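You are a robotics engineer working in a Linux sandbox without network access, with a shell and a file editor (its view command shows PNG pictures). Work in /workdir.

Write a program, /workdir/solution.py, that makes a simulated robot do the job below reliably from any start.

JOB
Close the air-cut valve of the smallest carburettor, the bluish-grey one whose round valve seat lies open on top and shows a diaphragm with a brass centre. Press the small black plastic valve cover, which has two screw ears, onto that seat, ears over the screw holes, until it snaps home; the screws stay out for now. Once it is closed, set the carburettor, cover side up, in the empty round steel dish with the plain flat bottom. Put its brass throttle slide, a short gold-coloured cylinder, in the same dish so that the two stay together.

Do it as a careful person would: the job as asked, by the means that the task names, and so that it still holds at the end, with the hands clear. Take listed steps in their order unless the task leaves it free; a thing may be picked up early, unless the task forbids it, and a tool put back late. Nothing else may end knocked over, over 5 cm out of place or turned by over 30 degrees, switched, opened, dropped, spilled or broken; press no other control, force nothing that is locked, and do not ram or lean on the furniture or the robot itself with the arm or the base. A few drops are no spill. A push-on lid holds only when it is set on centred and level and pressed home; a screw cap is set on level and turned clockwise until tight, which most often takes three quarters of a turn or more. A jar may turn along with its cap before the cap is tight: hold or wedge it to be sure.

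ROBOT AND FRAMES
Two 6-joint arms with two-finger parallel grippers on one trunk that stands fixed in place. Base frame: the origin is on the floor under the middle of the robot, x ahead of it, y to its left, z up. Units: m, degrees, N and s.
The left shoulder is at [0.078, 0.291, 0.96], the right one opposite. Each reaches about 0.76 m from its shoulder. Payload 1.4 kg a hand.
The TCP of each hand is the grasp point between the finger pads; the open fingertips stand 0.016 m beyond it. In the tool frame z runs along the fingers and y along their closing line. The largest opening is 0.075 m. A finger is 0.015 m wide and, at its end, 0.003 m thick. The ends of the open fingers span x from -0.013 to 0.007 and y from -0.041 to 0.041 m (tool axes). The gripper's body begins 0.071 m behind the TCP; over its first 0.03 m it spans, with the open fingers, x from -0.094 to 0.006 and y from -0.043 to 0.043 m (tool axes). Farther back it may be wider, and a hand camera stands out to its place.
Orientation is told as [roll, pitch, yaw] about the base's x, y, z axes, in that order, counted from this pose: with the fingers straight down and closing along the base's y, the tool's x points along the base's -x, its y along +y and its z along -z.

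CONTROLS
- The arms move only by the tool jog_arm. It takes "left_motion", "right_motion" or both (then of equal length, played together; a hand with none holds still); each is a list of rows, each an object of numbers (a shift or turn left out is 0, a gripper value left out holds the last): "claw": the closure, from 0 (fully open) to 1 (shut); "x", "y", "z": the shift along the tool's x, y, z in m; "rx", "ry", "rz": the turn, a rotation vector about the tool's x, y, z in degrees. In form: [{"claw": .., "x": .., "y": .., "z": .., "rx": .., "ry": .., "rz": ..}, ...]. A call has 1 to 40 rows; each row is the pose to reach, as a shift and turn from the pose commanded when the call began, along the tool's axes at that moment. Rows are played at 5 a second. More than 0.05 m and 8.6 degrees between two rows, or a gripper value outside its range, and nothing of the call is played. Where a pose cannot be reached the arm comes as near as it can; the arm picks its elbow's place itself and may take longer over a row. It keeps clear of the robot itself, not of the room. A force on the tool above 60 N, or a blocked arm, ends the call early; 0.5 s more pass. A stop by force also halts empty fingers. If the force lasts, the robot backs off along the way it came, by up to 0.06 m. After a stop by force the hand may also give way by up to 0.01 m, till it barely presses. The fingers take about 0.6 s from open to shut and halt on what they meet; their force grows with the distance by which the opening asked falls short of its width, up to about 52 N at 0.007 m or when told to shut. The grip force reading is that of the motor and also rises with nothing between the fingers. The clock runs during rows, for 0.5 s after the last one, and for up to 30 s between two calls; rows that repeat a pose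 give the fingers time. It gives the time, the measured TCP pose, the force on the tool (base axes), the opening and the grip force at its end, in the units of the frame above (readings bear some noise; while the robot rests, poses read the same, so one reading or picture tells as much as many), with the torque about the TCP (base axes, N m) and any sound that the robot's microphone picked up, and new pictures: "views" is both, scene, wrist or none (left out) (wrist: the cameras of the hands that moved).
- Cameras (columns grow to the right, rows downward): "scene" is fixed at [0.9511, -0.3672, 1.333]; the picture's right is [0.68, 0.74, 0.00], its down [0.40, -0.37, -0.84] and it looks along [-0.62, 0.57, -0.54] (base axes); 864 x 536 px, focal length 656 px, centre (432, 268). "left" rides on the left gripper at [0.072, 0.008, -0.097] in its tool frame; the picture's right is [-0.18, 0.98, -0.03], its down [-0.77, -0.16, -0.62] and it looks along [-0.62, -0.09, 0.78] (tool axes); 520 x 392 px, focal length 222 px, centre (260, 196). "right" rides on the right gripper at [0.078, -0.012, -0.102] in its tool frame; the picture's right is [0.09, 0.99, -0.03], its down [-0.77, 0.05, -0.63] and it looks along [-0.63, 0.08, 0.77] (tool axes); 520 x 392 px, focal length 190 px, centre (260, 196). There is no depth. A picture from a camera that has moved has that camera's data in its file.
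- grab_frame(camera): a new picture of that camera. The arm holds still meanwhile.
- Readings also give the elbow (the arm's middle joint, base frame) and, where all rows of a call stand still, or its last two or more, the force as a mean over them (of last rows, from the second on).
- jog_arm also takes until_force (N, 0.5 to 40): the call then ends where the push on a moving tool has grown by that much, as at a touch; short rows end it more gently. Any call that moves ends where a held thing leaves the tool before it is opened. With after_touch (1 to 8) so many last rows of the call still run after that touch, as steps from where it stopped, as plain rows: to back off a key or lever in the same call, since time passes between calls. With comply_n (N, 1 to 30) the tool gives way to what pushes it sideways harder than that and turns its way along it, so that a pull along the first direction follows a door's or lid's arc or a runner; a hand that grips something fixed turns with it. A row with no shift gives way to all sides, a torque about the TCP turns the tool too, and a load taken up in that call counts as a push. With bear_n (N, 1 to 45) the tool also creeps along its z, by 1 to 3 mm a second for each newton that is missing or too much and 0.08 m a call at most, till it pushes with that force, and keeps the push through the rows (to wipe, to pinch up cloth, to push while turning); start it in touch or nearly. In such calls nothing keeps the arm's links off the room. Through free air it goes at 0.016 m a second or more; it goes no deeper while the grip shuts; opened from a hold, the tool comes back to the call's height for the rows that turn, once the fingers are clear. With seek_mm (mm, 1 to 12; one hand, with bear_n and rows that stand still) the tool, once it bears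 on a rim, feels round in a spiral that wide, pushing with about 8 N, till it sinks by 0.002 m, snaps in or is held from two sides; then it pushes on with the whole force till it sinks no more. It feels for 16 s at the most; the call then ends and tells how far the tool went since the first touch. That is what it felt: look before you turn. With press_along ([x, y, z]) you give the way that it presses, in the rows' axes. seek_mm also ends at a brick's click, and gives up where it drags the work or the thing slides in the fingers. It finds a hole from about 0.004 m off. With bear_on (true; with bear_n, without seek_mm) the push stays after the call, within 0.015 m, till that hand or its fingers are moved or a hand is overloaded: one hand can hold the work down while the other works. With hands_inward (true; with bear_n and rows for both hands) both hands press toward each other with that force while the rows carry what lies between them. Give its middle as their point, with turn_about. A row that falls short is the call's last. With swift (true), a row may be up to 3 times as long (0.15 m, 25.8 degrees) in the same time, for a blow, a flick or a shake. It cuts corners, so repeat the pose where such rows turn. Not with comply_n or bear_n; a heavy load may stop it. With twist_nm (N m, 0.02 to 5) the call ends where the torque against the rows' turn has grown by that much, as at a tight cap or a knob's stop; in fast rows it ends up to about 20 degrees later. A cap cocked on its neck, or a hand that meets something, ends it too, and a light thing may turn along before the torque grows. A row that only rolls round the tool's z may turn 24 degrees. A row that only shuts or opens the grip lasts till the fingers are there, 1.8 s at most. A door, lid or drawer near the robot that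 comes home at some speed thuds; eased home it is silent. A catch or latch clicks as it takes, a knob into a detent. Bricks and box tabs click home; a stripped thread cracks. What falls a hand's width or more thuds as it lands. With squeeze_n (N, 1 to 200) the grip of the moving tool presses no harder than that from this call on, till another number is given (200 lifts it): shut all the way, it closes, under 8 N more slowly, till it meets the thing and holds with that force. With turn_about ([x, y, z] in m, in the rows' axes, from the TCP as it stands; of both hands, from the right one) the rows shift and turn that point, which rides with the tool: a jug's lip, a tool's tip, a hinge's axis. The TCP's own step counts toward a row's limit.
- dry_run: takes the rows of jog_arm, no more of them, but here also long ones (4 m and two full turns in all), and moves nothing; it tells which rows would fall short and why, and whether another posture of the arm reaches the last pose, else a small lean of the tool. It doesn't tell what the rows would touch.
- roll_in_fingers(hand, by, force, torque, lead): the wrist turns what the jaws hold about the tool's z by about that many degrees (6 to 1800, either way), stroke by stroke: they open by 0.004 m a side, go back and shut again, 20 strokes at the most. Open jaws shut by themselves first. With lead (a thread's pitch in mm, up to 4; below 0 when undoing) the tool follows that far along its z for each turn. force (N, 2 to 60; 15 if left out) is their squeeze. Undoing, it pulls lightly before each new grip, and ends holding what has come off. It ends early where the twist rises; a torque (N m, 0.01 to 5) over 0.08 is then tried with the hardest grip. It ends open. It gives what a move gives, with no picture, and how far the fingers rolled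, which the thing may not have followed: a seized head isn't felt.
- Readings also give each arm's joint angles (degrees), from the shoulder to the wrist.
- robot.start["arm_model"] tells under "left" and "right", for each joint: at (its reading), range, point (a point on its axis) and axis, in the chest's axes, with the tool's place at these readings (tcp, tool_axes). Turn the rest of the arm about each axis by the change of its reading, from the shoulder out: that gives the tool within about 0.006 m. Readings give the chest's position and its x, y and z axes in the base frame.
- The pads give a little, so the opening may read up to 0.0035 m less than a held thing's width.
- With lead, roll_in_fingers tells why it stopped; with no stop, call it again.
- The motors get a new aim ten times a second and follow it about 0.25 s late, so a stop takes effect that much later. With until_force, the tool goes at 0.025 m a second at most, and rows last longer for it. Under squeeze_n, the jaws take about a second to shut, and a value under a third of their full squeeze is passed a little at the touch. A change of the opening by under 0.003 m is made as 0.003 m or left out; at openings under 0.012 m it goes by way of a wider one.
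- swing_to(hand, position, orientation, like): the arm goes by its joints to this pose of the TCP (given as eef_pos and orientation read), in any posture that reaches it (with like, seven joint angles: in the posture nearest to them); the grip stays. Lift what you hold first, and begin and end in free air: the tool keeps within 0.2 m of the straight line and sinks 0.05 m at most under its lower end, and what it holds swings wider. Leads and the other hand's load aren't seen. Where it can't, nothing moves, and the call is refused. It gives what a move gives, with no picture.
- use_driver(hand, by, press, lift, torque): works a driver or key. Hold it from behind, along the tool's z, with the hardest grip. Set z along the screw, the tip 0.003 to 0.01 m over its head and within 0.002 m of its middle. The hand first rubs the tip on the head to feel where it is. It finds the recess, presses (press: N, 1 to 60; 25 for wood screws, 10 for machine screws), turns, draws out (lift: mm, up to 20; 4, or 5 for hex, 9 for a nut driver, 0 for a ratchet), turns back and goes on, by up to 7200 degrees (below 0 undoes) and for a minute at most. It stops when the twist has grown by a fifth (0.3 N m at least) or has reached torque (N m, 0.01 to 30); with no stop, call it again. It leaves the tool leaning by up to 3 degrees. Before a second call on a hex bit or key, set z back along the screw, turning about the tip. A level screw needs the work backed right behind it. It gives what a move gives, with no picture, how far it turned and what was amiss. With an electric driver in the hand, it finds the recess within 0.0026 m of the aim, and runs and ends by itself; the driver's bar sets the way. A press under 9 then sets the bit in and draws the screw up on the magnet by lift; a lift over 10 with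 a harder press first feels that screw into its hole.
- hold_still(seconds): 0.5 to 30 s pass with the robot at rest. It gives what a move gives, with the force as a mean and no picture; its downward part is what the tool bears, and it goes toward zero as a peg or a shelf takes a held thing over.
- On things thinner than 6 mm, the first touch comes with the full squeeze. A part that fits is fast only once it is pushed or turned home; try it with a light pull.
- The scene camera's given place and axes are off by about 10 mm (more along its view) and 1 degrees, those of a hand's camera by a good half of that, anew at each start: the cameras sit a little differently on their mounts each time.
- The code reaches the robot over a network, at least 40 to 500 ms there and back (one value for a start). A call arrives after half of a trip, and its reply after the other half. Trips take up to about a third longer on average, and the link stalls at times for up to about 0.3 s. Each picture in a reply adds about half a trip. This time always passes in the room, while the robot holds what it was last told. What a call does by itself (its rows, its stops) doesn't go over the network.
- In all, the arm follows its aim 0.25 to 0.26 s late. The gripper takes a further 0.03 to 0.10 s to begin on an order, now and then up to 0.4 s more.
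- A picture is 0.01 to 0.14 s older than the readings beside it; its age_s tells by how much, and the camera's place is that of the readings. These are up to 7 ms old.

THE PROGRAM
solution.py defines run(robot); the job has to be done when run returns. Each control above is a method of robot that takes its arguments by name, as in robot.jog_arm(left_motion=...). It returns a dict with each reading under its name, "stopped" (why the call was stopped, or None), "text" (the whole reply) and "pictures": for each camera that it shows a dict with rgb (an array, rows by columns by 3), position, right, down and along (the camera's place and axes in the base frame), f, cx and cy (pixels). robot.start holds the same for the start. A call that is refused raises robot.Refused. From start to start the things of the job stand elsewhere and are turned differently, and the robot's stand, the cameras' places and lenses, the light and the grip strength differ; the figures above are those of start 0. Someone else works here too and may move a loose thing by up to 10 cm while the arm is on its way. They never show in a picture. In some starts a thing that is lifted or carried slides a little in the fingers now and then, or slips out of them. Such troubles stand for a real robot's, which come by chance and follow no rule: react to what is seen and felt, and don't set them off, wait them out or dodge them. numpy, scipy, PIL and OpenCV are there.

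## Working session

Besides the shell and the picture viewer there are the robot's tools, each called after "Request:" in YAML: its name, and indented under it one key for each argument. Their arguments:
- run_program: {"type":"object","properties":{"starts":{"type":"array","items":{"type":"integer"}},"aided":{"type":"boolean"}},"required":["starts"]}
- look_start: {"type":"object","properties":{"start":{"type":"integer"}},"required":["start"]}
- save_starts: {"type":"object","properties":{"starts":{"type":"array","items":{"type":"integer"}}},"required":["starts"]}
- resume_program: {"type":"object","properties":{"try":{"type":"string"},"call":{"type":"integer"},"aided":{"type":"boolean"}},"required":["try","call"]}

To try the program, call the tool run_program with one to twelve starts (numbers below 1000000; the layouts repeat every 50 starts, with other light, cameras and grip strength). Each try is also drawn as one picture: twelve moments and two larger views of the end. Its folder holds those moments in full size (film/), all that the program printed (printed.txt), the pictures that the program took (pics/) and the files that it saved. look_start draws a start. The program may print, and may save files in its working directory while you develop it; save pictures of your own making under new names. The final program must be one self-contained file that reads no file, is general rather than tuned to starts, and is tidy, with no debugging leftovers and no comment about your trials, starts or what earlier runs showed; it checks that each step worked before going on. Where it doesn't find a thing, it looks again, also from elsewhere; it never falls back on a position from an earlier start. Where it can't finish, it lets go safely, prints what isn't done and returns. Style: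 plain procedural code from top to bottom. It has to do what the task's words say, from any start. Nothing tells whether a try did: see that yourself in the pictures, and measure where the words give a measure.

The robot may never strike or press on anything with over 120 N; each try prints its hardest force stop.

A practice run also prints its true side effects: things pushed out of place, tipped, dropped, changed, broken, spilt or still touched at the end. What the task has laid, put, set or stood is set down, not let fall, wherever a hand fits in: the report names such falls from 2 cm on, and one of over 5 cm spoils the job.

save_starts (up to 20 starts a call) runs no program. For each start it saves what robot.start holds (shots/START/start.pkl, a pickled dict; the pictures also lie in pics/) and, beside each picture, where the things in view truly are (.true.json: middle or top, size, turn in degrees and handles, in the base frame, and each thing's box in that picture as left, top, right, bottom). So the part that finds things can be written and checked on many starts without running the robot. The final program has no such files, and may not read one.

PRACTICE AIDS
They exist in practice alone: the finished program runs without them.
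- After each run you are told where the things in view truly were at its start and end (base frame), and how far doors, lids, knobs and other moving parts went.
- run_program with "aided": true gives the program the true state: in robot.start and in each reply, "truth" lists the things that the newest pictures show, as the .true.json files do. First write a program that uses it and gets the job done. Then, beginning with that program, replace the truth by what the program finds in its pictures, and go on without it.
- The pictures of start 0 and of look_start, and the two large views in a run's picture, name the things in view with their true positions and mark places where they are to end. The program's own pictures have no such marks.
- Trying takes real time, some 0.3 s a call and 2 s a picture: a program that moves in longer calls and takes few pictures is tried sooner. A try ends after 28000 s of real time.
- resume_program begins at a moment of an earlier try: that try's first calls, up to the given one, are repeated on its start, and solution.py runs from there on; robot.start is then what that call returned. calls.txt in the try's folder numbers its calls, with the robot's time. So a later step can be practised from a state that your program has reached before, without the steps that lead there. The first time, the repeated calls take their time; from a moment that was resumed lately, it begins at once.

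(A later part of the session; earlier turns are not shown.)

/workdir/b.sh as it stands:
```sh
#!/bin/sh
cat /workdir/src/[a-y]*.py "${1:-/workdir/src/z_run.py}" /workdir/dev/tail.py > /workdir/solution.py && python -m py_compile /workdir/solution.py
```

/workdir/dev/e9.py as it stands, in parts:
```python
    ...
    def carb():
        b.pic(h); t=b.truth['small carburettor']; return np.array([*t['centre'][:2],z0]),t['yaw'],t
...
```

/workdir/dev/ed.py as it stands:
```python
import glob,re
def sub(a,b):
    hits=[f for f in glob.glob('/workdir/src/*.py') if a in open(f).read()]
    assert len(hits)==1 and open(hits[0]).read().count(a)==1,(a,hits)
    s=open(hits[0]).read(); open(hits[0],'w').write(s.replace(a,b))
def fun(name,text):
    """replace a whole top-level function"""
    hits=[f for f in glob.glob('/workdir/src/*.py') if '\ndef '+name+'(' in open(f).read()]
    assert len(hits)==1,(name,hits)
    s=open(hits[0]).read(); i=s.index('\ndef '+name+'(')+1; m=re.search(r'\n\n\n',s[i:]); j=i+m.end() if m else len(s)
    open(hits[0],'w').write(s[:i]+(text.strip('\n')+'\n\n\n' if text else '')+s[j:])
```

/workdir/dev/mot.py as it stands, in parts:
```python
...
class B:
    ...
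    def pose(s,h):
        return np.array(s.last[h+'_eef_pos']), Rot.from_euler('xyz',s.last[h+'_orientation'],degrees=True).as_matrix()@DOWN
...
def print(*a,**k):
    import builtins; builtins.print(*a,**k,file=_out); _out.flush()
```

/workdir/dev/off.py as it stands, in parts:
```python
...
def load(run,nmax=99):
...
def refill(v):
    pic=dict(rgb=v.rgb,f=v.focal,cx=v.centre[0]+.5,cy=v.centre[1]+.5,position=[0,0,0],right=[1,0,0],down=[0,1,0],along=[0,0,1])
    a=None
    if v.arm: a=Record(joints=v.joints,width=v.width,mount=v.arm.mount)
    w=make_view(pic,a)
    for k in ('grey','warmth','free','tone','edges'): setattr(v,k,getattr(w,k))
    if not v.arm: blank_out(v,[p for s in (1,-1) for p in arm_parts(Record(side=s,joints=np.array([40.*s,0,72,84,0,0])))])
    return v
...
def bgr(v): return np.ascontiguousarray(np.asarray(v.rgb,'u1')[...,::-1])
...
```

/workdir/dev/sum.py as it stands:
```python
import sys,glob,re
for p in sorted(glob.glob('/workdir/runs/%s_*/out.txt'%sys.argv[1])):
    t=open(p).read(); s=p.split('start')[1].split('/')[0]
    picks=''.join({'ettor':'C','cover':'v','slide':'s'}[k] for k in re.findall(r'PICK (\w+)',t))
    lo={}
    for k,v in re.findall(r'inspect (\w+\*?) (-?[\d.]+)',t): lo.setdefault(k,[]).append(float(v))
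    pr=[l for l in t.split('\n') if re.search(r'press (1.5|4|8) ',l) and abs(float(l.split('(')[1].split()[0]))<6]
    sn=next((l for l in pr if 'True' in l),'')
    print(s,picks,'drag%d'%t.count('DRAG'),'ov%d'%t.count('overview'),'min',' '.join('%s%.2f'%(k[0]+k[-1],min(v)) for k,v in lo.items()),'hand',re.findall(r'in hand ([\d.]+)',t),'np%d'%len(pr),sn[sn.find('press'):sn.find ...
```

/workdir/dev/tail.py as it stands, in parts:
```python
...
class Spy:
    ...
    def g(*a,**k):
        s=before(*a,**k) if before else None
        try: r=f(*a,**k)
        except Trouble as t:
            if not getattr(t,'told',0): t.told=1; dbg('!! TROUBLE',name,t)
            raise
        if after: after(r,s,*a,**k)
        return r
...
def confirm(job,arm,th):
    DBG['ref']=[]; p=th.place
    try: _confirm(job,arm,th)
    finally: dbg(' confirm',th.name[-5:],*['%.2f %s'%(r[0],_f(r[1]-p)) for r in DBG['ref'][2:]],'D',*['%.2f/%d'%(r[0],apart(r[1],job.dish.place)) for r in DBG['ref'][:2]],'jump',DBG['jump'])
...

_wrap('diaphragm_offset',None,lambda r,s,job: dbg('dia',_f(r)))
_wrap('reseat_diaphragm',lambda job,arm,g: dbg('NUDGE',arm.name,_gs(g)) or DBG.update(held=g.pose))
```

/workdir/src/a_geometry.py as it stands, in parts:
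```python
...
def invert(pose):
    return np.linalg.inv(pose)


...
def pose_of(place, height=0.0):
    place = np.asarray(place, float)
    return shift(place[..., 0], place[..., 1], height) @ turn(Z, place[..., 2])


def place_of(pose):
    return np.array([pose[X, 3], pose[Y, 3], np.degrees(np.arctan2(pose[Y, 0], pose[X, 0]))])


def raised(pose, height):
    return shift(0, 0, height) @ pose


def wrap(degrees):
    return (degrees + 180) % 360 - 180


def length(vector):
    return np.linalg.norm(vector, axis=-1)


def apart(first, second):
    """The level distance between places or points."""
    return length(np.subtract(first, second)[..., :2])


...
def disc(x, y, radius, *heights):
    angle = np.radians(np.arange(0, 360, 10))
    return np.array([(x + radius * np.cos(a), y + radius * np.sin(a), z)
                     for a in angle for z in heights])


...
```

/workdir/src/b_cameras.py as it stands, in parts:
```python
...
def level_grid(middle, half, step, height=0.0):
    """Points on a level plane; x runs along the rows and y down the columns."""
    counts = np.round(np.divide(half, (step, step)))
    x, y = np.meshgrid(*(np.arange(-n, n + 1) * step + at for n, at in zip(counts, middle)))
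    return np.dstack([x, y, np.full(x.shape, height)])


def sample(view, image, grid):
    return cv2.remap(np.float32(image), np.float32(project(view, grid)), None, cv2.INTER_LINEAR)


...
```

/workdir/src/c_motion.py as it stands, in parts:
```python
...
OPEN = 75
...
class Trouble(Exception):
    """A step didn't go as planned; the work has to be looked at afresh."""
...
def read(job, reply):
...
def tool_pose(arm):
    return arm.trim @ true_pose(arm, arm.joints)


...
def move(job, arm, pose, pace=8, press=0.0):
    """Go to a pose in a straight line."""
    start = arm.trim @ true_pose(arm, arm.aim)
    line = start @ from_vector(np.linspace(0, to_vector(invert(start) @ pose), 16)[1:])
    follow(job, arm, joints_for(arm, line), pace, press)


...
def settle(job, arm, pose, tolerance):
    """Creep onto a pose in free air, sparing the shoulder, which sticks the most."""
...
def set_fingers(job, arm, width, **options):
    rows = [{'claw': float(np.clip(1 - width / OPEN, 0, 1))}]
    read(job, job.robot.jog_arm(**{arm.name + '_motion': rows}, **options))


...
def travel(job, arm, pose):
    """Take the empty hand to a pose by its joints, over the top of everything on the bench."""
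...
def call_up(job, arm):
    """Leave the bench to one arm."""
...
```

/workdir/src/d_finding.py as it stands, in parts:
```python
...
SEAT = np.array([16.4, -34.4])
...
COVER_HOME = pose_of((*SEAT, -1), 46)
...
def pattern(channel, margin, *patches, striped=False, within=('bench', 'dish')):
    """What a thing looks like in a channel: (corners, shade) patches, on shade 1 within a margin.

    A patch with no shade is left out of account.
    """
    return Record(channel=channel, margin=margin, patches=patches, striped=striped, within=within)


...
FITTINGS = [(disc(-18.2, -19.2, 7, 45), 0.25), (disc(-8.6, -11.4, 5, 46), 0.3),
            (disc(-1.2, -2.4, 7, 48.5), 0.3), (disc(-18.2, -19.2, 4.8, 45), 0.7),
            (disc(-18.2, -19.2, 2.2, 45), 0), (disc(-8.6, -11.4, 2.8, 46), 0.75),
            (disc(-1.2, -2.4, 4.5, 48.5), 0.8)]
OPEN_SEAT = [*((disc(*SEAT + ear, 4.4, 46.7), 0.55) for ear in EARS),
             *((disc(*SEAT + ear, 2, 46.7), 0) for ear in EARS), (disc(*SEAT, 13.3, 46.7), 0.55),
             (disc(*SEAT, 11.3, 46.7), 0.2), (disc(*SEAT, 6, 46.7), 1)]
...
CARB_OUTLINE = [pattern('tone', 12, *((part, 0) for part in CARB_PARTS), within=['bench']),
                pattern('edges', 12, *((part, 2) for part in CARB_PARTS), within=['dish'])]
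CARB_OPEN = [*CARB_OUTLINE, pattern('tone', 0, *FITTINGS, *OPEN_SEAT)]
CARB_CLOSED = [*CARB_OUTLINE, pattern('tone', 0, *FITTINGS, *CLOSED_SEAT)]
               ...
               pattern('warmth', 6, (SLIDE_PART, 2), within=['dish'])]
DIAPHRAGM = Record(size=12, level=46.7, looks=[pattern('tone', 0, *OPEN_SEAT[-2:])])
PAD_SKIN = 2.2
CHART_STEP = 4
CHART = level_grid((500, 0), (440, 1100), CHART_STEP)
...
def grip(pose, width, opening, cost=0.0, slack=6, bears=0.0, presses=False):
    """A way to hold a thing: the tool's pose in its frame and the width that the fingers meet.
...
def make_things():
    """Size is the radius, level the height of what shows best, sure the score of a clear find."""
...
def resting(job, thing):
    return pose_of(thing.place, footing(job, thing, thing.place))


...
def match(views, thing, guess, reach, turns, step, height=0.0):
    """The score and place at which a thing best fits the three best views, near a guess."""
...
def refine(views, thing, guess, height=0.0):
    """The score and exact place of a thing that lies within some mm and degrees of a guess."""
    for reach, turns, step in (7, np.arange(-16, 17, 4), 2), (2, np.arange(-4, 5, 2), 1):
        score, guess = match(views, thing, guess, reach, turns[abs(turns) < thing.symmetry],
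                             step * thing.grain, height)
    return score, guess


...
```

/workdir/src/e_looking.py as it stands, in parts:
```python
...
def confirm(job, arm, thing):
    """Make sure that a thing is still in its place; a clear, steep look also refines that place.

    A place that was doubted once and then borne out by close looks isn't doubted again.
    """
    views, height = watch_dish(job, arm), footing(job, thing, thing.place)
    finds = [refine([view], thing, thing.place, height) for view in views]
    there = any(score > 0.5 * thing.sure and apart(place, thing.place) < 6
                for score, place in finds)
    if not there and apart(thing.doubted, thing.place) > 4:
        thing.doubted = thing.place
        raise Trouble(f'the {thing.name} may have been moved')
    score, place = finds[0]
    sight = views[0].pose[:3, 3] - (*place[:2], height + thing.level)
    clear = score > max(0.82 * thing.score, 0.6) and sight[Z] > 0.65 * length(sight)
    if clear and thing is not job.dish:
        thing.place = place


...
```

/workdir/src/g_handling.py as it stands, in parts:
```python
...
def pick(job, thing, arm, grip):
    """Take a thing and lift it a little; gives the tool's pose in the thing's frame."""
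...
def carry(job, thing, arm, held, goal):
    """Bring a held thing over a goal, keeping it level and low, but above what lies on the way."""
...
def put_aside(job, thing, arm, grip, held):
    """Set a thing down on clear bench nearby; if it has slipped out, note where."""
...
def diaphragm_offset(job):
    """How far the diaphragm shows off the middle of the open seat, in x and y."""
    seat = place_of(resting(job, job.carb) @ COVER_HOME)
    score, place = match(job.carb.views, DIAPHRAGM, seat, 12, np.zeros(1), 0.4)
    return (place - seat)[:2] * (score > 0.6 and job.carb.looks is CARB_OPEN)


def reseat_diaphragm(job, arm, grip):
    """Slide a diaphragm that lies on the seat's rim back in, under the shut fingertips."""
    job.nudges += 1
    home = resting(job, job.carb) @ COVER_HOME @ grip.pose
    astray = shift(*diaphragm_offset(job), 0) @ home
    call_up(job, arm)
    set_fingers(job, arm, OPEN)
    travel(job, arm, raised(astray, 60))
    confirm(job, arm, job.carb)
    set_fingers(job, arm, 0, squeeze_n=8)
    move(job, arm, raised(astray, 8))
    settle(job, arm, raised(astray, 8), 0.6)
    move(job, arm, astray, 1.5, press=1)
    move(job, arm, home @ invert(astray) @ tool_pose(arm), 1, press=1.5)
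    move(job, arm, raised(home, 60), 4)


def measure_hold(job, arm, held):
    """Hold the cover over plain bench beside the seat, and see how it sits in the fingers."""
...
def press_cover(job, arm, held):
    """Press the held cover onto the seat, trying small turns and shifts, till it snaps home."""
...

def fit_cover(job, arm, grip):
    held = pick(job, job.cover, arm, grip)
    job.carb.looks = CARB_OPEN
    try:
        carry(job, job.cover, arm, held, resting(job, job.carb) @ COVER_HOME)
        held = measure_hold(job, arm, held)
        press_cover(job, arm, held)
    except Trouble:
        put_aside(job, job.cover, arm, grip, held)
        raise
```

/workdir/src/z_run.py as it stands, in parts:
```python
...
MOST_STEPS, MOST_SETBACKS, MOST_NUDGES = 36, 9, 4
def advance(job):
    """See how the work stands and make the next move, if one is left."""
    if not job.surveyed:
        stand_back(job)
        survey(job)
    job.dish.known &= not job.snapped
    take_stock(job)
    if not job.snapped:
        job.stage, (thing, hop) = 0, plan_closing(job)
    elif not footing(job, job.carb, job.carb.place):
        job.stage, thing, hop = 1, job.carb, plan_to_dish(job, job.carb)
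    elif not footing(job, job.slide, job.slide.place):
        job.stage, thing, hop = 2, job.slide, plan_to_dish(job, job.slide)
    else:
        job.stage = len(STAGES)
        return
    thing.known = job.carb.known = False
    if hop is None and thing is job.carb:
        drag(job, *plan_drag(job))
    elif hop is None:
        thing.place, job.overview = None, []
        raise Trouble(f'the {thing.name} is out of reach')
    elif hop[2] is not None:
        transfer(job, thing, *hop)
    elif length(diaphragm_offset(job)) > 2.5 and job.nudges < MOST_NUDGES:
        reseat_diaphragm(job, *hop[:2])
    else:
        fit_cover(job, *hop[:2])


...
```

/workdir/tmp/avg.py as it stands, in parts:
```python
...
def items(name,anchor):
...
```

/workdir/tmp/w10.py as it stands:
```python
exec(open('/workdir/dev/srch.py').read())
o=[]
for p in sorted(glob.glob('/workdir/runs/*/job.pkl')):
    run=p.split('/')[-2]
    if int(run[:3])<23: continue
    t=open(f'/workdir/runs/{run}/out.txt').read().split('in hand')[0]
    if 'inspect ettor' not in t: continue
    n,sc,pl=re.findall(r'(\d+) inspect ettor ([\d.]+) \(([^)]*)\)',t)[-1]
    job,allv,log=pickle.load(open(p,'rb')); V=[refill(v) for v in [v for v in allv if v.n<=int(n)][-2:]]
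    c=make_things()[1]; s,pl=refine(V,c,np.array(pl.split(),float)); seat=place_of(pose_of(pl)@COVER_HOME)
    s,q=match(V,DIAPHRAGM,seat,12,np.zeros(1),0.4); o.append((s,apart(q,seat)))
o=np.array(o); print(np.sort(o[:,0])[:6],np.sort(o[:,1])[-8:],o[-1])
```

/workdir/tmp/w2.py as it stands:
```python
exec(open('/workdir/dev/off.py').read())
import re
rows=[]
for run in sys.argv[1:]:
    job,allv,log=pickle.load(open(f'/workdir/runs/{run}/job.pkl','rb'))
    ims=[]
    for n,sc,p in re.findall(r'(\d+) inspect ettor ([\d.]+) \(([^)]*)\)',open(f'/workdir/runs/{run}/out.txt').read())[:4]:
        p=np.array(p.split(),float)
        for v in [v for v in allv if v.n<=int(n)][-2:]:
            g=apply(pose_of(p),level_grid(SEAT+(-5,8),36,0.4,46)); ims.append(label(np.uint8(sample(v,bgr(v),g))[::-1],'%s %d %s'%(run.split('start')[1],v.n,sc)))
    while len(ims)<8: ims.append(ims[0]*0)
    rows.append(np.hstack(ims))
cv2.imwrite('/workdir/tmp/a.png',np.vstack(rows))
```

View /workdir/tmp/a.png

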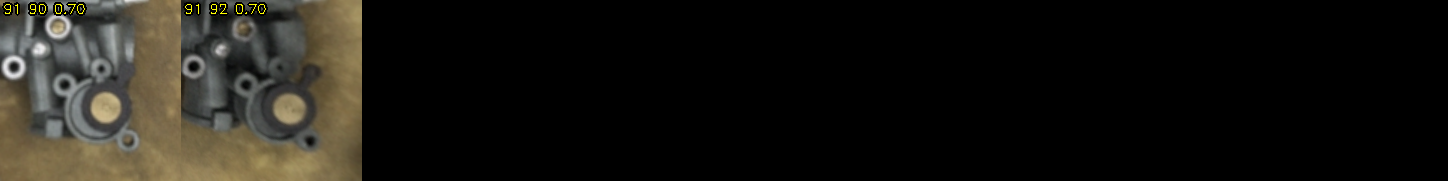

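```bash
cd /workdir && python - <<'EOF'
import sys; sys.path.insert(0,'/workdir/dev')
from ed import *
sub("""DIAPHRAGM = Record(size=12, level=46.7, looks=[pattern('tone', 0, *OPEN_SEAT[-2:])])
""","""DIAPHRAGM = Record(size=12, level=46.7, looks=[
    pattern('tone', 0, (disc(0, 0, 11, 46.7), 0.2), (disc(0, 0, 6, 46.7), 1))])
""")
EOF
./b.sh; python tmp/w10.py
```

```text
[0.82 0.85 0.86 0.87 0.88 0.89] [0.88 0.91 0.92 0.93 0.99 1.14 1.17 1.47] [0.94 1.47]
```

Request:
resume_program:
  try: "037_start91"
  call: 198
  aided: true

```text
start 91: the program ran to its end; ended at 1973 s after 437 calls; force stops 0; side effects: none; picture: runs/040_start91/film.png
truly, at the start (base frame, m): small carburettor middle [0.709, -0.046, 0.806], turned -167.0 degrees; steel parts dish middle [0.596, 0.149, 0.804], turned -138.0 degrees; brass throttle slide middle [0.491, -0.062, 0.791], turned 79.0 degrees
truly, at the end (base frame, m): small carburettor middle [0.61, 0.156, 0.82], turned 20.0 degrees; steel parts dish middle [0.596, 0.149, 0.804], turned -138.0 degrees; brass throttle slide middle [0.555, 0.134, 0.805], turned -70.0 degrees
Setback: the fingers missed the valve cover
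Setback: the valve cover didn't snap home
Done
```

```bash
cd /workdir && sed -n '1,/PICK ettor/p' runs/040_start91/out.txt | cut -c1-140; python tmp/w2.py 040_start91
```

```text
57 overview
83 inspect dish 0.62 (592 143 0) moved 0.1
87 inspect ettor 0.67 (507 297 -31) moved 0.4
91 inspect cover 0.92 (484 91 -55) moved 0.2
95 inspect slide 0.68 (486 -66 78) moved 1.1
95 dia (1.3 -0.5)
95 PICK cover left w24 h-64 l0
99  confirm cover 0.90 (0.4 0.1 -0.0) 0.75 (0.1 -0.1 -0.3) D 0.53/1 0.70/0 jump (0.0 -0.2 -0.6) n342
107  held (0.2 -0.3 -0.2 -0.0 -0.3 -0.2) w23.8 bend50
112  in hand 0.68 (-0.2 0.2 -0.0 -0.0 0.0 -0.0) w23.8
115  confirm ettor 0.68 (-0.0 -0.0 -0.1) 0.64 (1.1 -0.4 -3.4) D 0.57/1 0.74/0 jump (0.2 -0.6 0.4) n253
119    >> jog_arm None ['heard: snap']
119   press 1.5 (-0.3 -0.9 -0.4 -0.2 -0.2 0.2) bend59 True
120   press 4 (0.1 -1.1 -0.9 -0.3 -0.2 0.2) bend59 True
121  let_go w23.8 
122    >> jog_arm None ['heard: pop']
128 inspect ettor* 0.78 (507 297 -33) moved 0.2
128 dia (0.0 -0.0)
128 PICK cover left w24 h116 l10
132  confirm cover 0.69 (0.3 1.1 -3.1) 0.71 (0.0 -1.0 1.4) D 0.36/3 0.74/0 jump (-0.0 0.2 0.0) n331
140  let_go w26.5 
143 !! TROUBLE pick the fingers missed the valve cover
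151 inspect dish 0.67 (592 144 0) moved 0.6
155 inspect ettor* 0.76 (506 297 -34) moved 0.8
159 inspect slide 0.68 (485 -66 79) moved 0.5
159 dia (0.0 -0.0)
159 PICK cover left w24 h-64 l10
163  confirm cover 0.72 (0.6 7.2 -10.5) 0.72 (-0.6 -1.2 2.3) D 0.60/1 0.74/0 jump (-0.1 -0.7 -0.8) n254
177  held (-0.1 -0.1 -1.5 -0.2 0.2 -0.0) w24.4 bend59
182  in hand 0.60 (4.4 -8.3 -0.0 -0.0 0.0 -14.0) w24.4
185  confirm ettor 0.74 (-2.2 1.4 -1.8) 0.63 (-2.7 1.1 -2.7) D 0.54/1 0.73/0 jump (0.5 -0.1 0.4) n310
193   press 1.5 (-0.7 -0.6 -0.7 -0.1 0.0 0.3) bend62 False
194   press 4 (-0.7 -0.6 -1.9 -0.3 0.2 0.2) bend61 False
195   press 8 (-0.7 -1.0 -2.3 -0.4 0.3 0.2) bend61 False
201   press 1.5 (-0.4 -0.3 -1.0 -0.2 0.1 3.6) bend62 False
202   press 4 (-0.3 -0.7 -1.5 -0.3 0.2 3.6) bend62 False
203   press 8 (0.3 -1.0 -2.2 -0.3 -0.1 3.6) bend62 False
208   press 1.5 (-0.4 -0.2 -1.0 -0.1 0.2 -3.1) bend61 False
209   press 4 (-0.2 -0.5 -1.6 -0.1 0.1 -3.2) bend61 False
210   press 8 (0.1 -0.7 -2.2 -0.2 0.1 -3.2) bend61 False
223   press 1.5 (0.5 -0.6 -0.9 -0.1 0.1 0.1) bend61 False
224   press 4 (0.7 -0.9 -1.5 -0.2 0.2 0.1) bend61 False
225   press 8 (0.8 -1.2 -2.1 -0.3 0.1 0.1) bend61 False
234   press 1.5 (-0.9 0.8 -1.2 -0.1 -0.0 0.0) bend62 False
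235   press 4 (-0.9 0.5 -1.6 -0.2 -0.1 -0.0) bend62 False
236   press 8 (-1.0 0.1 -2.3 -0.3 -0.0 0.0) bend62 False
250   press 1.5 (-1.8 -2.6 -0.9 -0.2 0.1 0.3) bend62 False
251   press 4 (-2.2 -2.4 -1.3 -0.2 0.2 0.2) bend62 False
252   press 8 (-1.7 -2.8 -2.0 -0.3 0.0 0.2) bend63 False
253 !! TROUBLE press_cover the valve cover didn't snap home
256  set_down (472.0 200.0 130.3) z0 from z37 load0.0 w24.4
259  let_go w24.4 (2.0 0.4 1.4 -0.3 -0.2 0.4)
270 inspect dish 0.65 (592 143 0) moved 0.4
274 inspect ettor 0.76 (503 299 -39) moved 0.3
278 inspect cover 0.92 (470 201 142) moved 2.4
282 inspect slide 0.67 (486 -66 79) moved 0.6
282 dia (0.7 -0.1)
282 PICK cover left w24 h116 l0
286  confirm cover 0.91 (0.1 0.1 0.0) 0.79 (-0.3 0.2 -1.2) D 0.53/0 0.72/0 jump (0.1 -1.0 -0.2) n244
294  held (0.0 0.0 0.3 0.0 -0.0 0.0) w23.7 bend70
301  in hand 0.64 (-0.9 -0.2 -0.0 0.0 -0.0 0.0) w23.7
304  confirm ettor 0.71 (-0.2 -0.4 -0.1) 0.64 (-0.4 -0.2 1.2) D 0.40/0 0.74/1 jump (-0.2 -0.0 -0.1) n301
308    >> jog_arm None ['heard: snap']
308   press 1.5 (-0.7 0.0 -0.4 0.0 0.0 -0.2) bend59 True
309   press 4 (-0.8 0.1 -0.8 0.0 0.0 -0.2) bend59 True
310  let_go w23.7 
317 inspect dish 0.65 (593 142 0) moved 0.9
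321 inspect ettor* 0.69 (503 300 -39) moved 1.5
321 PICK ettor left w34 h0 l37
```

View /workdir/tmp/a.png

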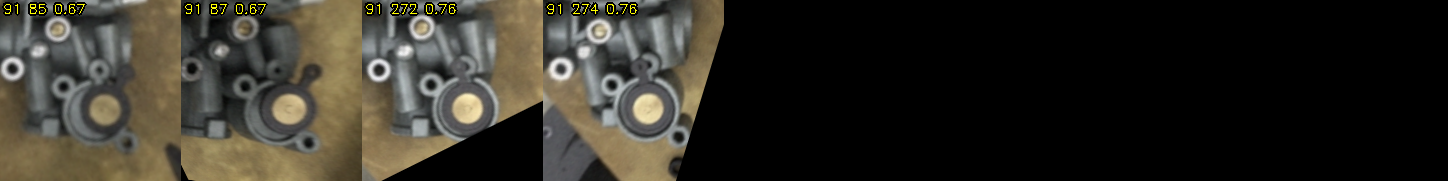

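```bash
cd /workdir && cat > tmp/w11.py <<'EOF'
exec(open('/workdir/dev/srch.py').read())
D=[]
for p in sorted(glob.glob('/workdir/runs/*/job.pkl')):
    run=p.split('/')[-2]
    if int(run[:3])<23: continue
    t=open(f'/workdir/runs/{run}/out.txt').read().split('in hand')[0]
    if 'inspect ettor' not in t: continue
    n,sc,pl=re.findall(r'(\d+) inspect ettor ([\d.]+) \(([^)]*)\)',t)[-1]
    job,allv,log=pickle.load(open(p,'rb')); V=[v for v in allv if v.n<=int(n)][-2:]
    D.append((run,np.array(pl.split(),float),V))
pickle.dump(D,open('/workdir/tmp/open_views.pkl','wb'))
EOF
python tmp/w11.py; cat > tmp/w12.py <<'EOF'
exec(open('/workdir/dev/srch.py').read())
D=pickle.load(open('/workdir/tmp/open_views.pkl','rb'))
VAR={'ears':[*CARB_OUTLINE,pattern('tone',0,*FITTINGS,*OPEN_SEAT[:4])],
     'fit':[*CARB_OUTLINE,pattern('tone',0,*FITTINGS)],
     'rim':[*CARB_OUTLINE,pattern('tone',0,*FITTINGS,*OPEN_SEAT[:-1],(disc(*SEAT,9.5,46.7),None))]}
res={k:[] for k in VAR}
for run,pl,V in D:
    V=[refill(v) for v in V]; c=make_things()[1]; s,pl=refine(V,c,pl); seat=place_of(pose_of(pl)@COVER_HOME)
    s,q=match(V,DIAPHRAGM,seat,12,np.zeros(1),0.4)
    for k,l in VAR.items():
        c.looks=l; s2,p2=refine(V,c,pl); res[k].append((*(invert(pose_of(p2)@COVER_HOME)@pose_of(q))[:2,3],s2,wrap(p2[2]-pl[2]),run.endswith('91')))
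    for v in V:
        for k in ('grey','warmth','free','tone','edges'): delattr(v,k)
for k,r in res.items():
    r=np.array(r); g=r[r[:,4]==0]; print(k,'mean',g.mean(0),'sd',g.std(0),'max',np.sort(length(g[:,:2]))[-4:],'bad',r[r[:,4]==1][:,:4].tolist().__repr__()[:0],np.round(r[r[:,4]==1][:,:4],1).tolist())
EOF
python tmp/w12.py
```

```text
ears mean [ 0.35  0.64  0.68 -0.69  0.  ] sd [0.52 0.51 0.03 0.64 0.  ] max [1.73 1.77 1.96 2.08] bad  [[3.7, 2.7, 0.7, -4.9], [3.8, 2.3, 0.7, -4.0], [3.6, 2.5, 0.7, -4.1]]
fit mean [ 0.2   0.25  0.68 -0.36  0.  ] sd [0.54 0.4  0.03 0.43 0.  ] max [1.25 1.26 1.4  1.59] bad  [[3.5, 1.7, 0.7, -3.7], [3.7, 1.9, 0.8, -3.7], [3.2, 1.6, 0.7, -2.7]]
rim mean [ 0.11  0.47  0.67 -0.3   0.  ] sd [0.52 0.5  0.03 0.42 0.  ] max [1.44 1.47 1.57 1.67] bad  [[3.1, 2.0, 0.7, -3.8], [3.2, 1.5, 0.7, -2.3], [3.2, 2.1, 0.7, -3.6]]
```

```bash
cd /workdir && cat > tmp/e3.py <<'EOF'
import sys; sys.path.insert(0,'/workdir/dev')
from ed import *
sub("""CARB_OPEN = [""","""CARB_CASTING = [*CARB_OUTLINE, pattern('tone', 0, *FITTINGS)]
CARB_OPEN = [""")
fun('diaphragm_offset','''
def stray_diaphragm(job):
    """The poses of the diaphragm and of its seat, if it shows off the open seat's middle."""
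    casting = Record(**{**vars(job.carb), 'looks': CARB_CASTING})
    seat = pose_of(refine(job.carb.views, casting, job.carb.place)[1]) @ COVER_HOME
    score, place = match(job.carb.views, DIAPHRAGM, place_of(seat), 12, np.zeros(1), 0.4)
    if job.carb.looks is CARB_OPEN and score > 0.6 and apart(place, place_of(seat)) > 2.5:
        return pose_of(place, seat[Z, 3]), seat
    return None
''')
fun('reseat_diaphragm','''
def reseat_diaphragm(job, arm, grip):
    """Slide a diaphragm that lies on the seat's rim back in, under the shut fingertips."""
    job.nudges += 1
    astray, home = (pose @ grip.pose for pose in stray_diaphragm(job))
    call_up(job, arm)
    set_fingers(job, arm, OPEN)
    travel(job, arm, raised(astray, 60))
    confirm(job, arm, job.carb)
    set_fingers(job, arm, 0, squeeze_n=8)
    move(job, arm, raised(astray, 8))
    settle(job, arm, raised(astray, 8), 0.6)
    move(job, arm, astray, 1.5, press=1)
    move(job, arm, home @ invert(astray) @ tool_pose(arm), 1, press=1.5)
    move(job, arm, raised(home, 60), 4)
''')
sub("elif length(diaphragm_offset(job)) > 2.5 and job.nudges < MOST_NUDGES:","elif job.nudges < MOST_NUDGES and stray_diaphragm(job):")
EOF
python tmp/e3.py; sed -i "s/^_wrap('diaphragm_offset'.*/_wrap('stray_diaphragm',None,lambda r,s,job: r and dbg('dia',_f((r[0]-r[1])[:2,3])))/" dev/tail.py; ./b.sh
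```

```text
(no output)
```

Request:
resume_program:
  try: "037_start91"
  call: 198
  aided: true

```text
start 91: the program ran to its end; ended at 1533 s after 275 calls; force stops 0; side effects: none; picture: runs/041_start91/film.png
truly, at the start (base frame, m): small carburettor middle [0.709, -0.046, 0.806], turned -167.0 degrees; steel parts dish middle [0.596, 0.149, 0.804], turned -138.0 degrees; brass throttle slide middle [0.491, -0.062, 0.791], turned 79.0 degrees
truly, at the end (base frame, m): small carburettor middle [0.612, 0.16, 0.82], turned 22.0 degrees; steel parts dish middle [0.596, 0.149, 0.804], turned -138.0 degrees; brass throttle slide middle [0.569, 0.115, 0.805], turned -40.0 degrees
Done
```

```bash
cd /workdir && r=$(ls runs | tail -1); echo $r; sed -n '1,/PICK ettor/p' runs/$r/out.txt | cut -c1-140 | head -50; python tmp/w2.py $r
```

```text
041_start91
57 overview
89 inspect dish 0.71 (591 144 0) moved 1.2
94 inspect ettor 0.70 (505 297 -31) moved 0.3
98 inspect cover 0.91 (483 91 -55) moved 0.1
102 inspect slide 0.67 (485 -66 77) moved 1.4
102 dia (4.0 -0.7)
102 NUDGE left w24 h-64 l0
102 dia (4.0 -0.7)
106  confirm ettor 0.71 (-0.2 -0.3 -1.1) 0.61 (-1.0 -0.1 1.6) D 0.57/1 0.70/0 jump (0.5 -0.8 -0.0) n297
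110   press 1.5 (0.6 -0.2 -2.0 -0.1 -0.8 -3.1) bend61 False
115 inspect ettor 0.81 (505 297 -34) moved 0.2
119 inspect cover 0.91 (483 91 -55) moved 0.3
119 PICK cover left w24 h-64 l0
123  confirm cover 0.91 (0.4 -0.1 0.3) 0.75 (0.3 -0.1 -0.3) D 0.53/1 0.70/1 jump (-1.3 -0.4 -0.6) n286
131  held (0.3 -0.6 0.1 0.0 -0.1 -0.1) w23.7 bend49
136  in hand 0.69 (-0.2 0.1 -0.0 0.0 0.0 -0.0) w23.7
139  confirm ettor 0.77 (0.1 -0.0 -0.1) 0.58 (0.1 -0.5 0.4) D 0.57/0 0.74/0 jump (0.2 -0.6 0.7) n316
147    >> jog_arm None ['heard: snap']
147   press 1.5 (0.8 0.1 0.5 0.1 -0.2 0.0) bend60 True
148   press 4 (1.0 -0.5 -0.0 -0.1 -0.3 -0.1) bend60 True
149  let_go w23.7 
156 inspect dish 0.65 (591 144 0) moved 0.2
160 inspect ettor* 0.78 (505 298 -34) moved 0.5
160 PICK ettor left w34 h0 l37
```

View /workdir/tmp/a.png

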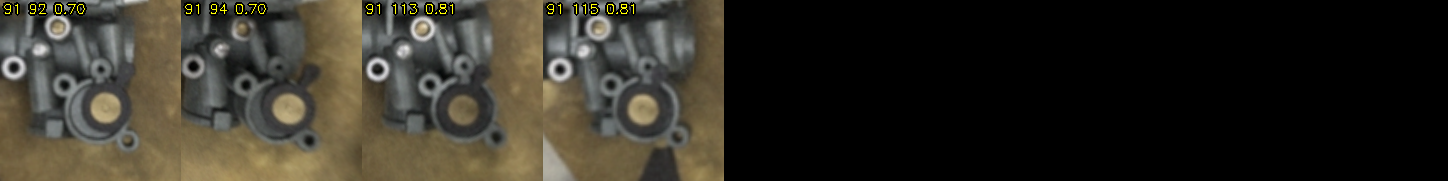

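```bash
cd /workdir && cat > tmp/e4.py <<'EOF'
import sys; sys.path.insert(0,'/workdir/dev')
from ed import *
fun('fit_cover','''
def fit_cover(job, arm, grip):
    """Close the valve. A cover that lies loose on the seat is first put down on the bench again."""
    held = pick(job, job.cover, arm, grip)
    try:
        if job.carb.looks is CARB_CLOSED:
            raise Trouble('the valve cover lay loose on the seat')
        carry(job, job.cover, arm, held, resting(job, job.carb) @ COVER_HOME)
        held = measure_hold(job, arm, held)
        press_cover(job, arm, held)
    except Trouble:
        put_aside(job, job.cover, arm, grip, held)
        raise
''')
sub("    if clear and thing is not job.dish:\n","    if clear and not height and thing is not job.dish:\n")
EOF
python tmp/e4.py; ./b.sh; tail -22 src/g_handling.py
```

```text
            if job.snapped:
                follow(job, arm, arm.joints, 2, press=1)
                let_go(job, arm, arm.width + 10)
                return
    move(job, arm, raised(home, 18) @ held, 3)
    raise Trouble("the valve cover didn't snap home")


def fit_cover(job, arm, grip):
    """Close the valve. A cover that lies loose on the seat is first put down on the bench again."""
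    held = pick(job, job.cover, arm, grip)
    try:
        if job.carb.looks is CARB_CLOSED:
            raise Trouble('the valve cover lay loose on the seat')
        carry(job, job.cover, arm, held, resting(job, job.carb) @ COVER_HOME)
        held = measure_hold(job, arm, held)
        press_cover(job, arm, held)
    except Trouble:
        put_aside(job, job.cover, arm, grip, held)
        raise
```

Request:
run_program:
  starts: [141,650,753,817,918,1036]

```text
start 141: the program ran to its end; ended at 1280 s after 431 calls; force stops 0; side effects: none; picture: runs/042_start141/film.png
truly, at the start (base frame, m): small carburettor middle [0.709, -0.047, 0.806], turned -167.0 degrees; steel parts dish middle [0.596, 0.149, 0.804], turned -138.0 degrees; brass throttle slide middle [0.491, -0.062, 0.791], turned 79.0 degrees
truly, at the end (base frame, m): small carburettor middle [0.611, 0.16, 0.82], turned 21.0 degrees; steel parts dish middle [0.597, 0.151, 0.804], turned -125.0 degrees; brass throttle slide middle [0.556, 0.136, 0.805], turned -69.0 degrees
Done

start 650: the program ran to its end; ended at 1002 s after 310 calls; force stops 0; side effects: none; picture: runs/042_start650/film.png
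truly, at the start (base frame, m): small carburettor middle [0.659, 0.021, 0.806], turned 163.0 degrees; steel parts dish middle [0.616, 0.284, 0.803], turned 144.0 degrees; brass throttle slide middle [0.542, 0.016, 0.791], turned 140.0 degrees; valve diaphragm middle [0.654, 0.056, 0.827]
truly, at the end (base frame, m): small carburettor middle [0.623, 0.271, 0.82], turned -61.0 degrees; steel parts dish middle [0.616, 0.284, 0.803], turned 144.0 degrees; brass throttle slide middle [0.603, 0.329, 0.805], turned -165.0 degrees
Done

start 753: the program ran to its end; ended at 1168 s after 388 calls; force stops 0; side effects: none; picture: runs/042_start753/film.png
truly, at the start (base frame, m): small carburettor middle [0.622, -0.039, 0.808], turned -62.0 degrees; steel parts dish middle [0.753, 0.18, 0.806], turned -120.0 degrees; brass throttle slide middle [0.548, 0.18, 0.793], turned -171.0 degrees; valve diaphragm middle [0.601, -0.068, 0.829]
truly, at the end (base frame, m): small carburettor middle [0.73, 0.087, 0.822], turned -20.0 degrees; steel parts dish middle [0.715, 0.09, 0.806], turned -120.0 degrees; brass throttle slide middle [0.681, 0.104, 0.807], turned 69.0 degrees
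Done

start 817: the program ran to its end; ended at 1006 s after 341 calls; force stops 0; side effects: none; picture: runs/042_start817/film.png
truly, at the start (base frame, m): small carburettor middle [0.735, -0.255, 0.807], turned 159.0 degrees; steel parts dish middle [0.7, -0.048, 0.805], turned 70.0 degrees; brass throttle slide middle [0.613, -0.155, 0.792], turned 6.0 degrees; black valve cover middle [0.671, -0.363, 0.788], turned -68.0 degrees
truly, at the end (base frame, m): small carburettor middle [0.703, -0.036, 0.821], turned 102.0 degrees; steel parts dish middle [0.7, -0.051, 0.805], turned 72.0 degrees; brass throttle slide middle [0.708, -0.092, 0.806], turned 12.0 degrees
Done

start 918: the program ran to its end; ended at 896 s after 294 calls; force stops 0; side effects: none; picture: runs/042_start918/film.png
truly, at the start (base frame, m): small carburettor middle [0.704, 0.027, 0.808], turned 100.0 degrees; steel parts dish middle [0.614, 0.162, 0.805], turned -179.0 degrees; brass throttle slide middle [0.615, 0.06, 0.793], turned 165.0 degrees
truly, at the end (base frame, m): small carburettor middle [0.618, 0.173, 0.822], turned 60.0 degrees; steel parts dish middle [0.613, 0.16, 0.805], turned -178.0 degrees; brass throttle slide middle [0.593, 0.122, 0.807], turned 169.0 degrees
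Done

start 1036: the program ran to its end; ended at 1138 s after 385 calls; force stops 0; side effects: none; picture: runs/042_start1036/film.png
truly, at the start (base frame, m): small carburettor middle [0.674, -0.055, 0.81], turned -173.0 degrees; steel parts dish middle [0.687, 0.129, 0.808], turned 101.0 degrees; brass throttle slide middle [0.542, 0.157, 0.795], turned -126.0 degrees; valve diaphragm middle [0.654, -0.025, 0.832]; black valve cover middle [0.686, -0.151, 0.791], turned -82.0 degrees
truly, at the end (base frame, m): small carburettor middle [0.699, 0.121, 0.824], turned -40.0 degrees; steel parts dish middle [0.687, 0.129, 0.808], turned 101.0 degrees; brass throttle slide middle [0.648, 0.136, 0.81], turned 79.0 degrees
Done
```

```bash
cd /workdir && python dev/sum.py 042; grep -A3 -h DRAG runs/042*/out.txt | grep "PICK\|held" | cut -c1-100
```

```text
1036 CCCvvCss drag1 ov1 min dh0.68 er0.72 cr0.91 se0.69 e*0.72 hand ['0.69'] np2 press 1.5 (0.9 0.1 1.7 0.1 -0.1 -0.1)  []  cpu 218 sim 1137 MB 577
141 CCCCvvCss drag2 ov1 min dh0.70 er0.69 cr0.92 se0.71 e*0.70 hand ['0.67'] np2 press 1.5 (1.2 -0.2 0.2 -0.1 -0.3 0.1)  []  cpu 264 sim 1280 MB 658
650 CCvvCs drag1 ov1 min dh0.72 er0.57 e*0.33 cr0.91 se0.71 hand ['0.67'] np2 press 1.5 (0.1 -0.3 -0.2 -0.1 -0.0 0.1)  []  cpu 204 sim 1001 MB 562
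753 CvvCss drag0 ov2 min dh0.16 er0.73 cr0.90 se0.75 e*0.72 hand ['0.67'] np2 press 1.5 (0.5 0.8 -0.1 0.0 0.0 -0.0)  []  cpu 209 sim 1167 MB 624
817 CCvvCs drag1 ov1 min dh0.60 er0.53 cr0.89 se0.75 e*0.70 hand ['0.64'] np3 press 1.5 (0.5 -0.3 0.1 -0.2 -0.1 -0.1)  []  cpu 182 sim 1006 MB 532
918 CvvCs drag0 ov1 min dh0.71 er0.72 cr0.89 se0.65 e*0.75 hand ['0.70'] np2 press 1.5 (-0.4 0.1 -0.0 -0.1 0.1 -0.2)  []  cpu 169 sim 895 MB 542
96 PICK ettor left w33 h135 l63
105  held (0.8 -0.9 -0.1 -0.1 0.1 -0.1) w26.3 bend57
98 PICK ettor left w33 h135 l63
123  held (-0.2 -0.0 1.0 0.1 0.2 0.1) w26.4 bend38
134 PICK ettor left w33 h135 l52
146  held (0.3 -0.6 0.3 -0.1 -0.1 0.3) w26.4 bend26
108 PICK ettor right w43 h-104 l58
118  held (-0.1 -0.2 0.3 -0.1 -0.0 -0.1) w46.6 bend43
97 PICK ettor right w33 h-165 l58
106  held (0.5 -0.1 0.7 -0.2 0.0 0.1) w26.0 bend43
```

```bash
cd /workdir && sed -n '1,/set_down/p' runs/042_start650/out.txt | cut -c1-130; echo; sed -n '1,/set_down/p' runs/042_start817/out.txt | cut -c1-130; echo; sed -n '/snap/,$p' runs/042_start141/out.txt | cut -c1-130
```

```text
55 overview
86 inspect dish 0.73 (613 285 0) moved 0.9
90 inspect ettor 0.57 (656 21 162) moved 0.3
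94 inspect ettor* 0.33 (520 41 24) moved 33.5
98 inspect ettor* 0.49 (770 416 -165) moved 20.8
104 inspect cover 0.91 (637 -130 -109) moved 0.5
108 inspect slide 0.71 (540 18 141) moved 0.5
108 DRAG to (623.2 63.2 151.1)
108 PICK ettor right w43 h-104 l58
112  confirm ettor 0.37 (2.7 9.0 -0.1) 0.72 (-0.1 0.2 -0.2) D 0.24/6 0.65/2 jump (0.3 -0.4 1.3) n138
118  held (-0.1 -0.2 0.3 -0.1 -0.0 -0.1) w46.6 bend43
120  let_go w46.6 
127 inspect ettor 0.75 (628 58 150) moved 1.0
127 PICK ettor right w49 h-90 l58
131  confirm ettor 0.30 (8.4 -4.3 13.2) 0.71 (0.1 0.4 -0.0) D 0.26/11 0.65/2 jump (0.4 0.3 0.4) n287
137  held (-0.0 0.7 0.1 -0.1 -0.0 -0.1) w49.8 bend47
142  set_down (456.0 -140.0 178.8) z0 from z22 load3.5 w49.8

55 overview
85 inspect dish 0.60 (695 -46 0) moved 1.3
89 inspect ettor 0.76 (729 -255 159) moved 0.2
93 inspect cover 0.89 (662 -364 -67) moved 1.1
97 inspect slide 0.75 (608 -153 5) moved 3.6
97 DRAG to (678.8 -273.5 142.1)
97 PICK ettor right w33 h-165 l58
101  confirm ettor 0.55 (2.0 0.4 6.9) 0.72 (0.1 0.2 -0.1) D 0.35/2 0.70/1 jump (0.2 1.1 0.6) n99
106  held (0.5 -0.1 0.7 -0.2 0.0 0.1) w26.0 bend43
109  let_go w26.0 
117 inspect ettor 0.55 (689 -261 148) moved 8.6
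117 PICK ettor right w49 h-90 l58
121  confirm ettor 0.37 (6.7 9.0 4.4) 0.58 (0.7 -1.7 2.9) D 0.28/13 0.69/1 jump (-0.5 -2.5 2.9) n15
135  held (-0.3 0.2 1.4 -0.3 0.2 -0.3) w49.9 bend17
139  set_down (520.0 -256.0 144.9) z0 from z21 load3.0 w49.9

294    >> jog_arm None ['heard: snap']
294   press 1.5 (1.2 -0.2 0.2 -0.1 -0.3 0.1) bend49 True
295   press 4 (1.2 -0.5 -0.3 -0.2 -0.2 -0.0) bend49 True
296  let_go w24.4 
305 inspect dish 0.70 (592 146 0) moved 2.8
311 inspect ettor* 0.74 (516 -184 -21) moved 1.3
311 PICK ettor left w34 h0 l52
317  confirm ettor 0.55 (8.6 -2.4 -5.1) 0.73 (-0.2 0.4 1.1) D 0.20/10 0.67/0 jump (-0.5 -0.6 -0.4) n316
328  held (-0.1 -0.3 -1.2 -0.2 -0.3 -0.2) w33.8 bend46
334  confirm dish 0.58 (0.0 -0.1 0.0) 0.47 (1.4 -1.4 0.0) D 0.58/0 0.47/2 jump (-0.3 -1.2 -1.4) n372
334  set_down (605.3 153.1 20.0) z14 from z62 load3.8 w33.7
340   press 3 (-63.4 380.7 -33.8 0.5 -0.1 42.4) bend78 True
341  let_go w34.1 (0.8 0.9 -0.7 0.5 -0.5 0.1)
348 inspect dish 0.72 (593 146 0) moved 0.2
352 inspect ettor* 0.75 (606 154 20) moved 2.1
352 PICK slide right w16 h0 l24
358  confirm slide 0.53 (0.6 0.3 -2.3) 0.01 (9.1 -9.1 -20.0) D 0.40/2 0.67/1 jump (0.5 -0.7 0.2) n420
364  held (-0.8 0.1 -0.6 0.2 -0.0 0.0) w15.9 bend60
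371  set_down (496.0 -68.0 -32.6) z0 from z12 load0.0 w15.9
374  let_go w15.7 (1.9 -1.0 1.0 0.2 -0.2 -0.5)
383 inspect dish 0.72 (592 145 0) moved 0.6
388 inspect ettor* 0.74 (606 154 20) moved 0.1
392 inspect slide 0.72 (495 -71 -33) moved 3.7
392 PICK slide left w16 h0 l34
396  confirm slide 0.61 (-0.1 -0.1 -0.5) 0.67 (-1.8 -1.0 -3.1) D 0.43/1 0.66/0 jump (0.2 -0.0 0.8) n420
404  held (-0.6 0.0 0.4 0.1 -0.2 0.0) w15.7 bend51
410  confirm dish 0.54 (0.5 -0.1 0.0) 0.55 (0.3 -1.3 0.0) D 0.54/0 0.55/1 jump (0.3 -0.1 -0.2) n277
410  set_down (551.7 130.2 -69.1) z16 from z53 load0.0 w15.7
413  let_go w15.7 (-0.4 0.8 -2.2 0.1 0.0 -0.1)
420 inspect dish 0.70 (593 146 0) moved 0.4
424 inspect ettor* 0.70 (606 154 20) moved 0.2
428 inspect slide 1.02 (551 131 -69) moved 0.9
431 cpu 264 sim 1280 MB 658
```

```bash
cd /workdir && cat > tmp/w13.py <<'EOF'
exec(open('/workdir/dev/srch.py').read())
ims=[]
for run,n,p in (('042_start650',90,(656,21,162)),('042_start817',117,(689,-261,148))):
    job,allv,log=pickle.load(open(f'/workdir/runs/{run}/job.pkl','rb')); c=make_things()[1]
    for v in [v for v in allv if v.n<=n][-2:]:
        refill(v); i=[k for k,u in enumerate(job.views) if u is v][0]; s,q=refine([v],c,np.array(p,float)); e=v.pose[:3,3]-(*p[:2],46)
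        print(run,v.n,v.arm.name,'links',(job.links[:,0]==i).sum(),'alone %.2f'%s,q,'elev %d dist %d'%(np.degrees(np.arcsin(e[2]/length(e))),length(e)))
        ims.append(np.uint8(sample(v,bgr(v)*(.5+.5*v.free[...,None]),level_grid(p,76,0.4,46))))
cv2.imwrite('/workdir/tmp/a.png',np.hstack(ims))
EOF
python tmp/w13.py; cat > solution.py <<'EOF'
def run(robot):
    pass
EOF
```

```text
042_start650 88 left links 344 alone 0.70 [656.    21.92 162.08] elev 60 dist 208
042_start650 90 left links 400 alone 0.46 [656.92  21.7  163.11] elev 65 dist 198
042_start817 114 right links 169 alone 0.61 [ 691.28 -261.16  150.34] elev 78 dist 186
042_start817 117 right links 243 alone 0.49 [ 689.33 -262.78  149.73] elev 71 dist 205
```

View /workdir/tmp/a.png

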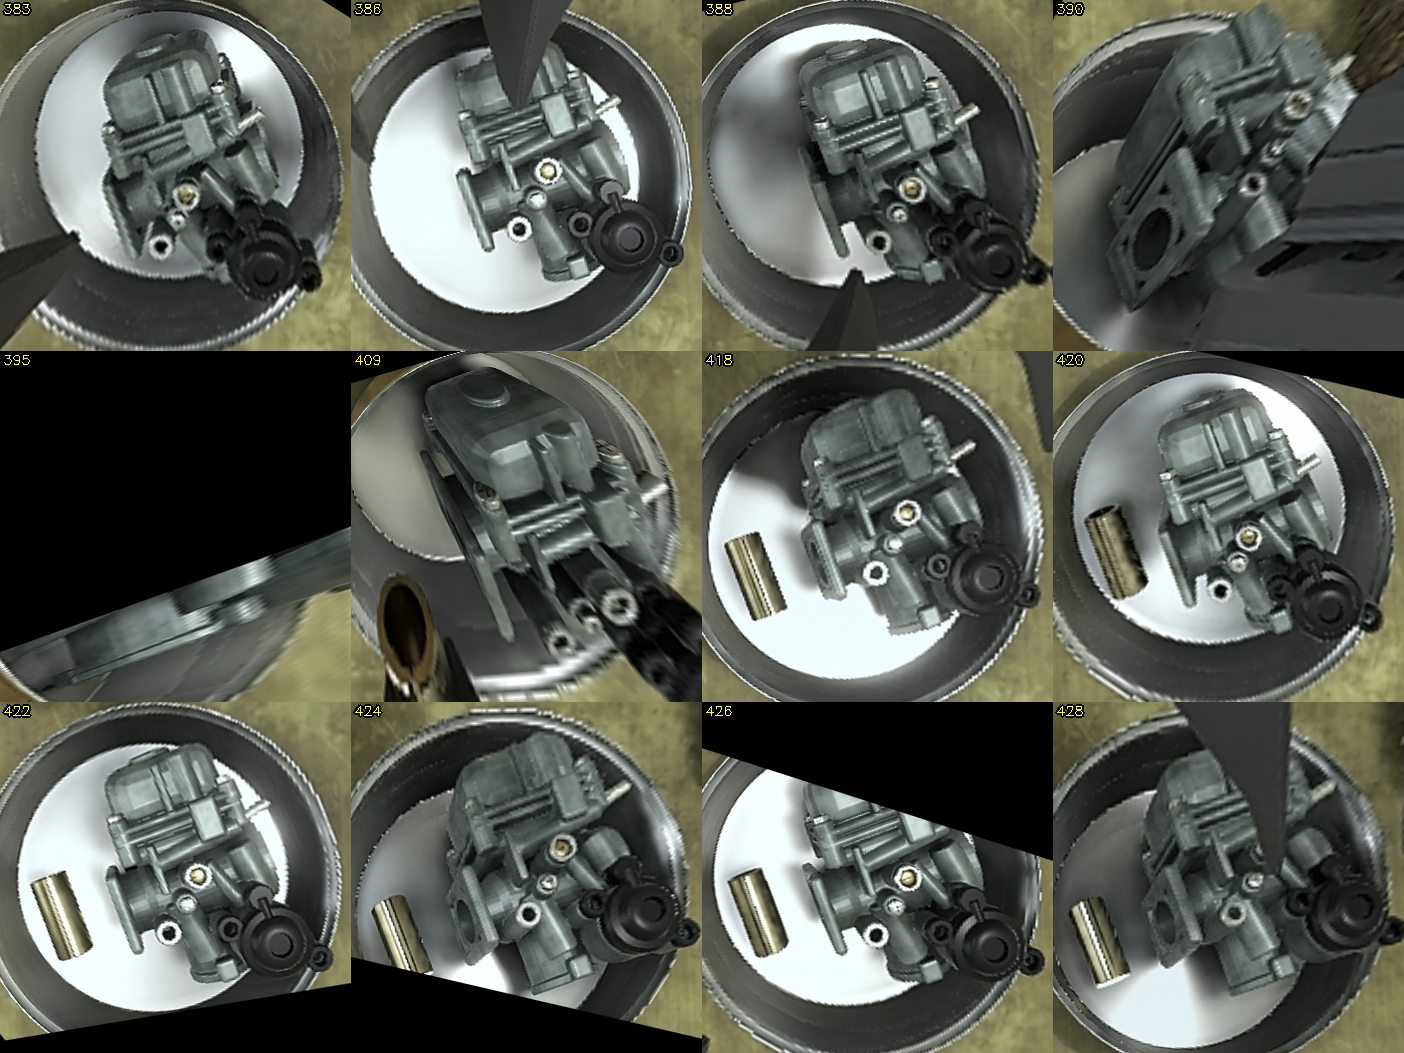

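Request:
resume_program:
  try: "042_start141"
  call: 346

```text
start 141: the program ran to its end; ended at 1004 s after 0 calls; force stops 0; side effects: none; picture: runs/043_start141/film.png
truly, at the start (base frame, m): small carburettor middle [0.709, -0.047, 0.806], turned -167.0 degrees; steel parts dish middle [0.596, 0.149, 0.804], turned -138.0 degrees; brass throttle slide middle [0.491, -0.062, 0.791], turned 79.0 degrees
truly, at the end (base frame, m): small carburettor middle [0.611, 0.16, 0.82], turned 21.0 degrees; steel parts dish middle [0.597, 0.151, 0.804], turned -125.0 degrees; brass throttle slide middle [0.491, -0.062, 0.791], turned 79.0 degrees; black valve cover middle [0.637, 0.136, 0.848], turned 19.0 degrees; wire brush middle [0.725, 0.35, 0.803], turned -90.0 degrees; small cleaning brush middle [0.829, 0.35, 0.791], turned -71.0 degrees; small float bowl middle [0.933, 0.349, 0.795], turned -42.0 degrees; cover screw middle [1.016, 0.245, 0.789], turned -71.0 degrees; white wrapping paper middle [0.985, 0.036, 0.802], its own corners [[0.915, 0.1, 0.783], [0.897, -0.026, 0.793], [1.035, -0.044, 0.823], [1.059, 0.115, 0.788]], 100% lying open; cover screw middle [1.021, 0.268, 0.789], turned -133.0 degrees
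```

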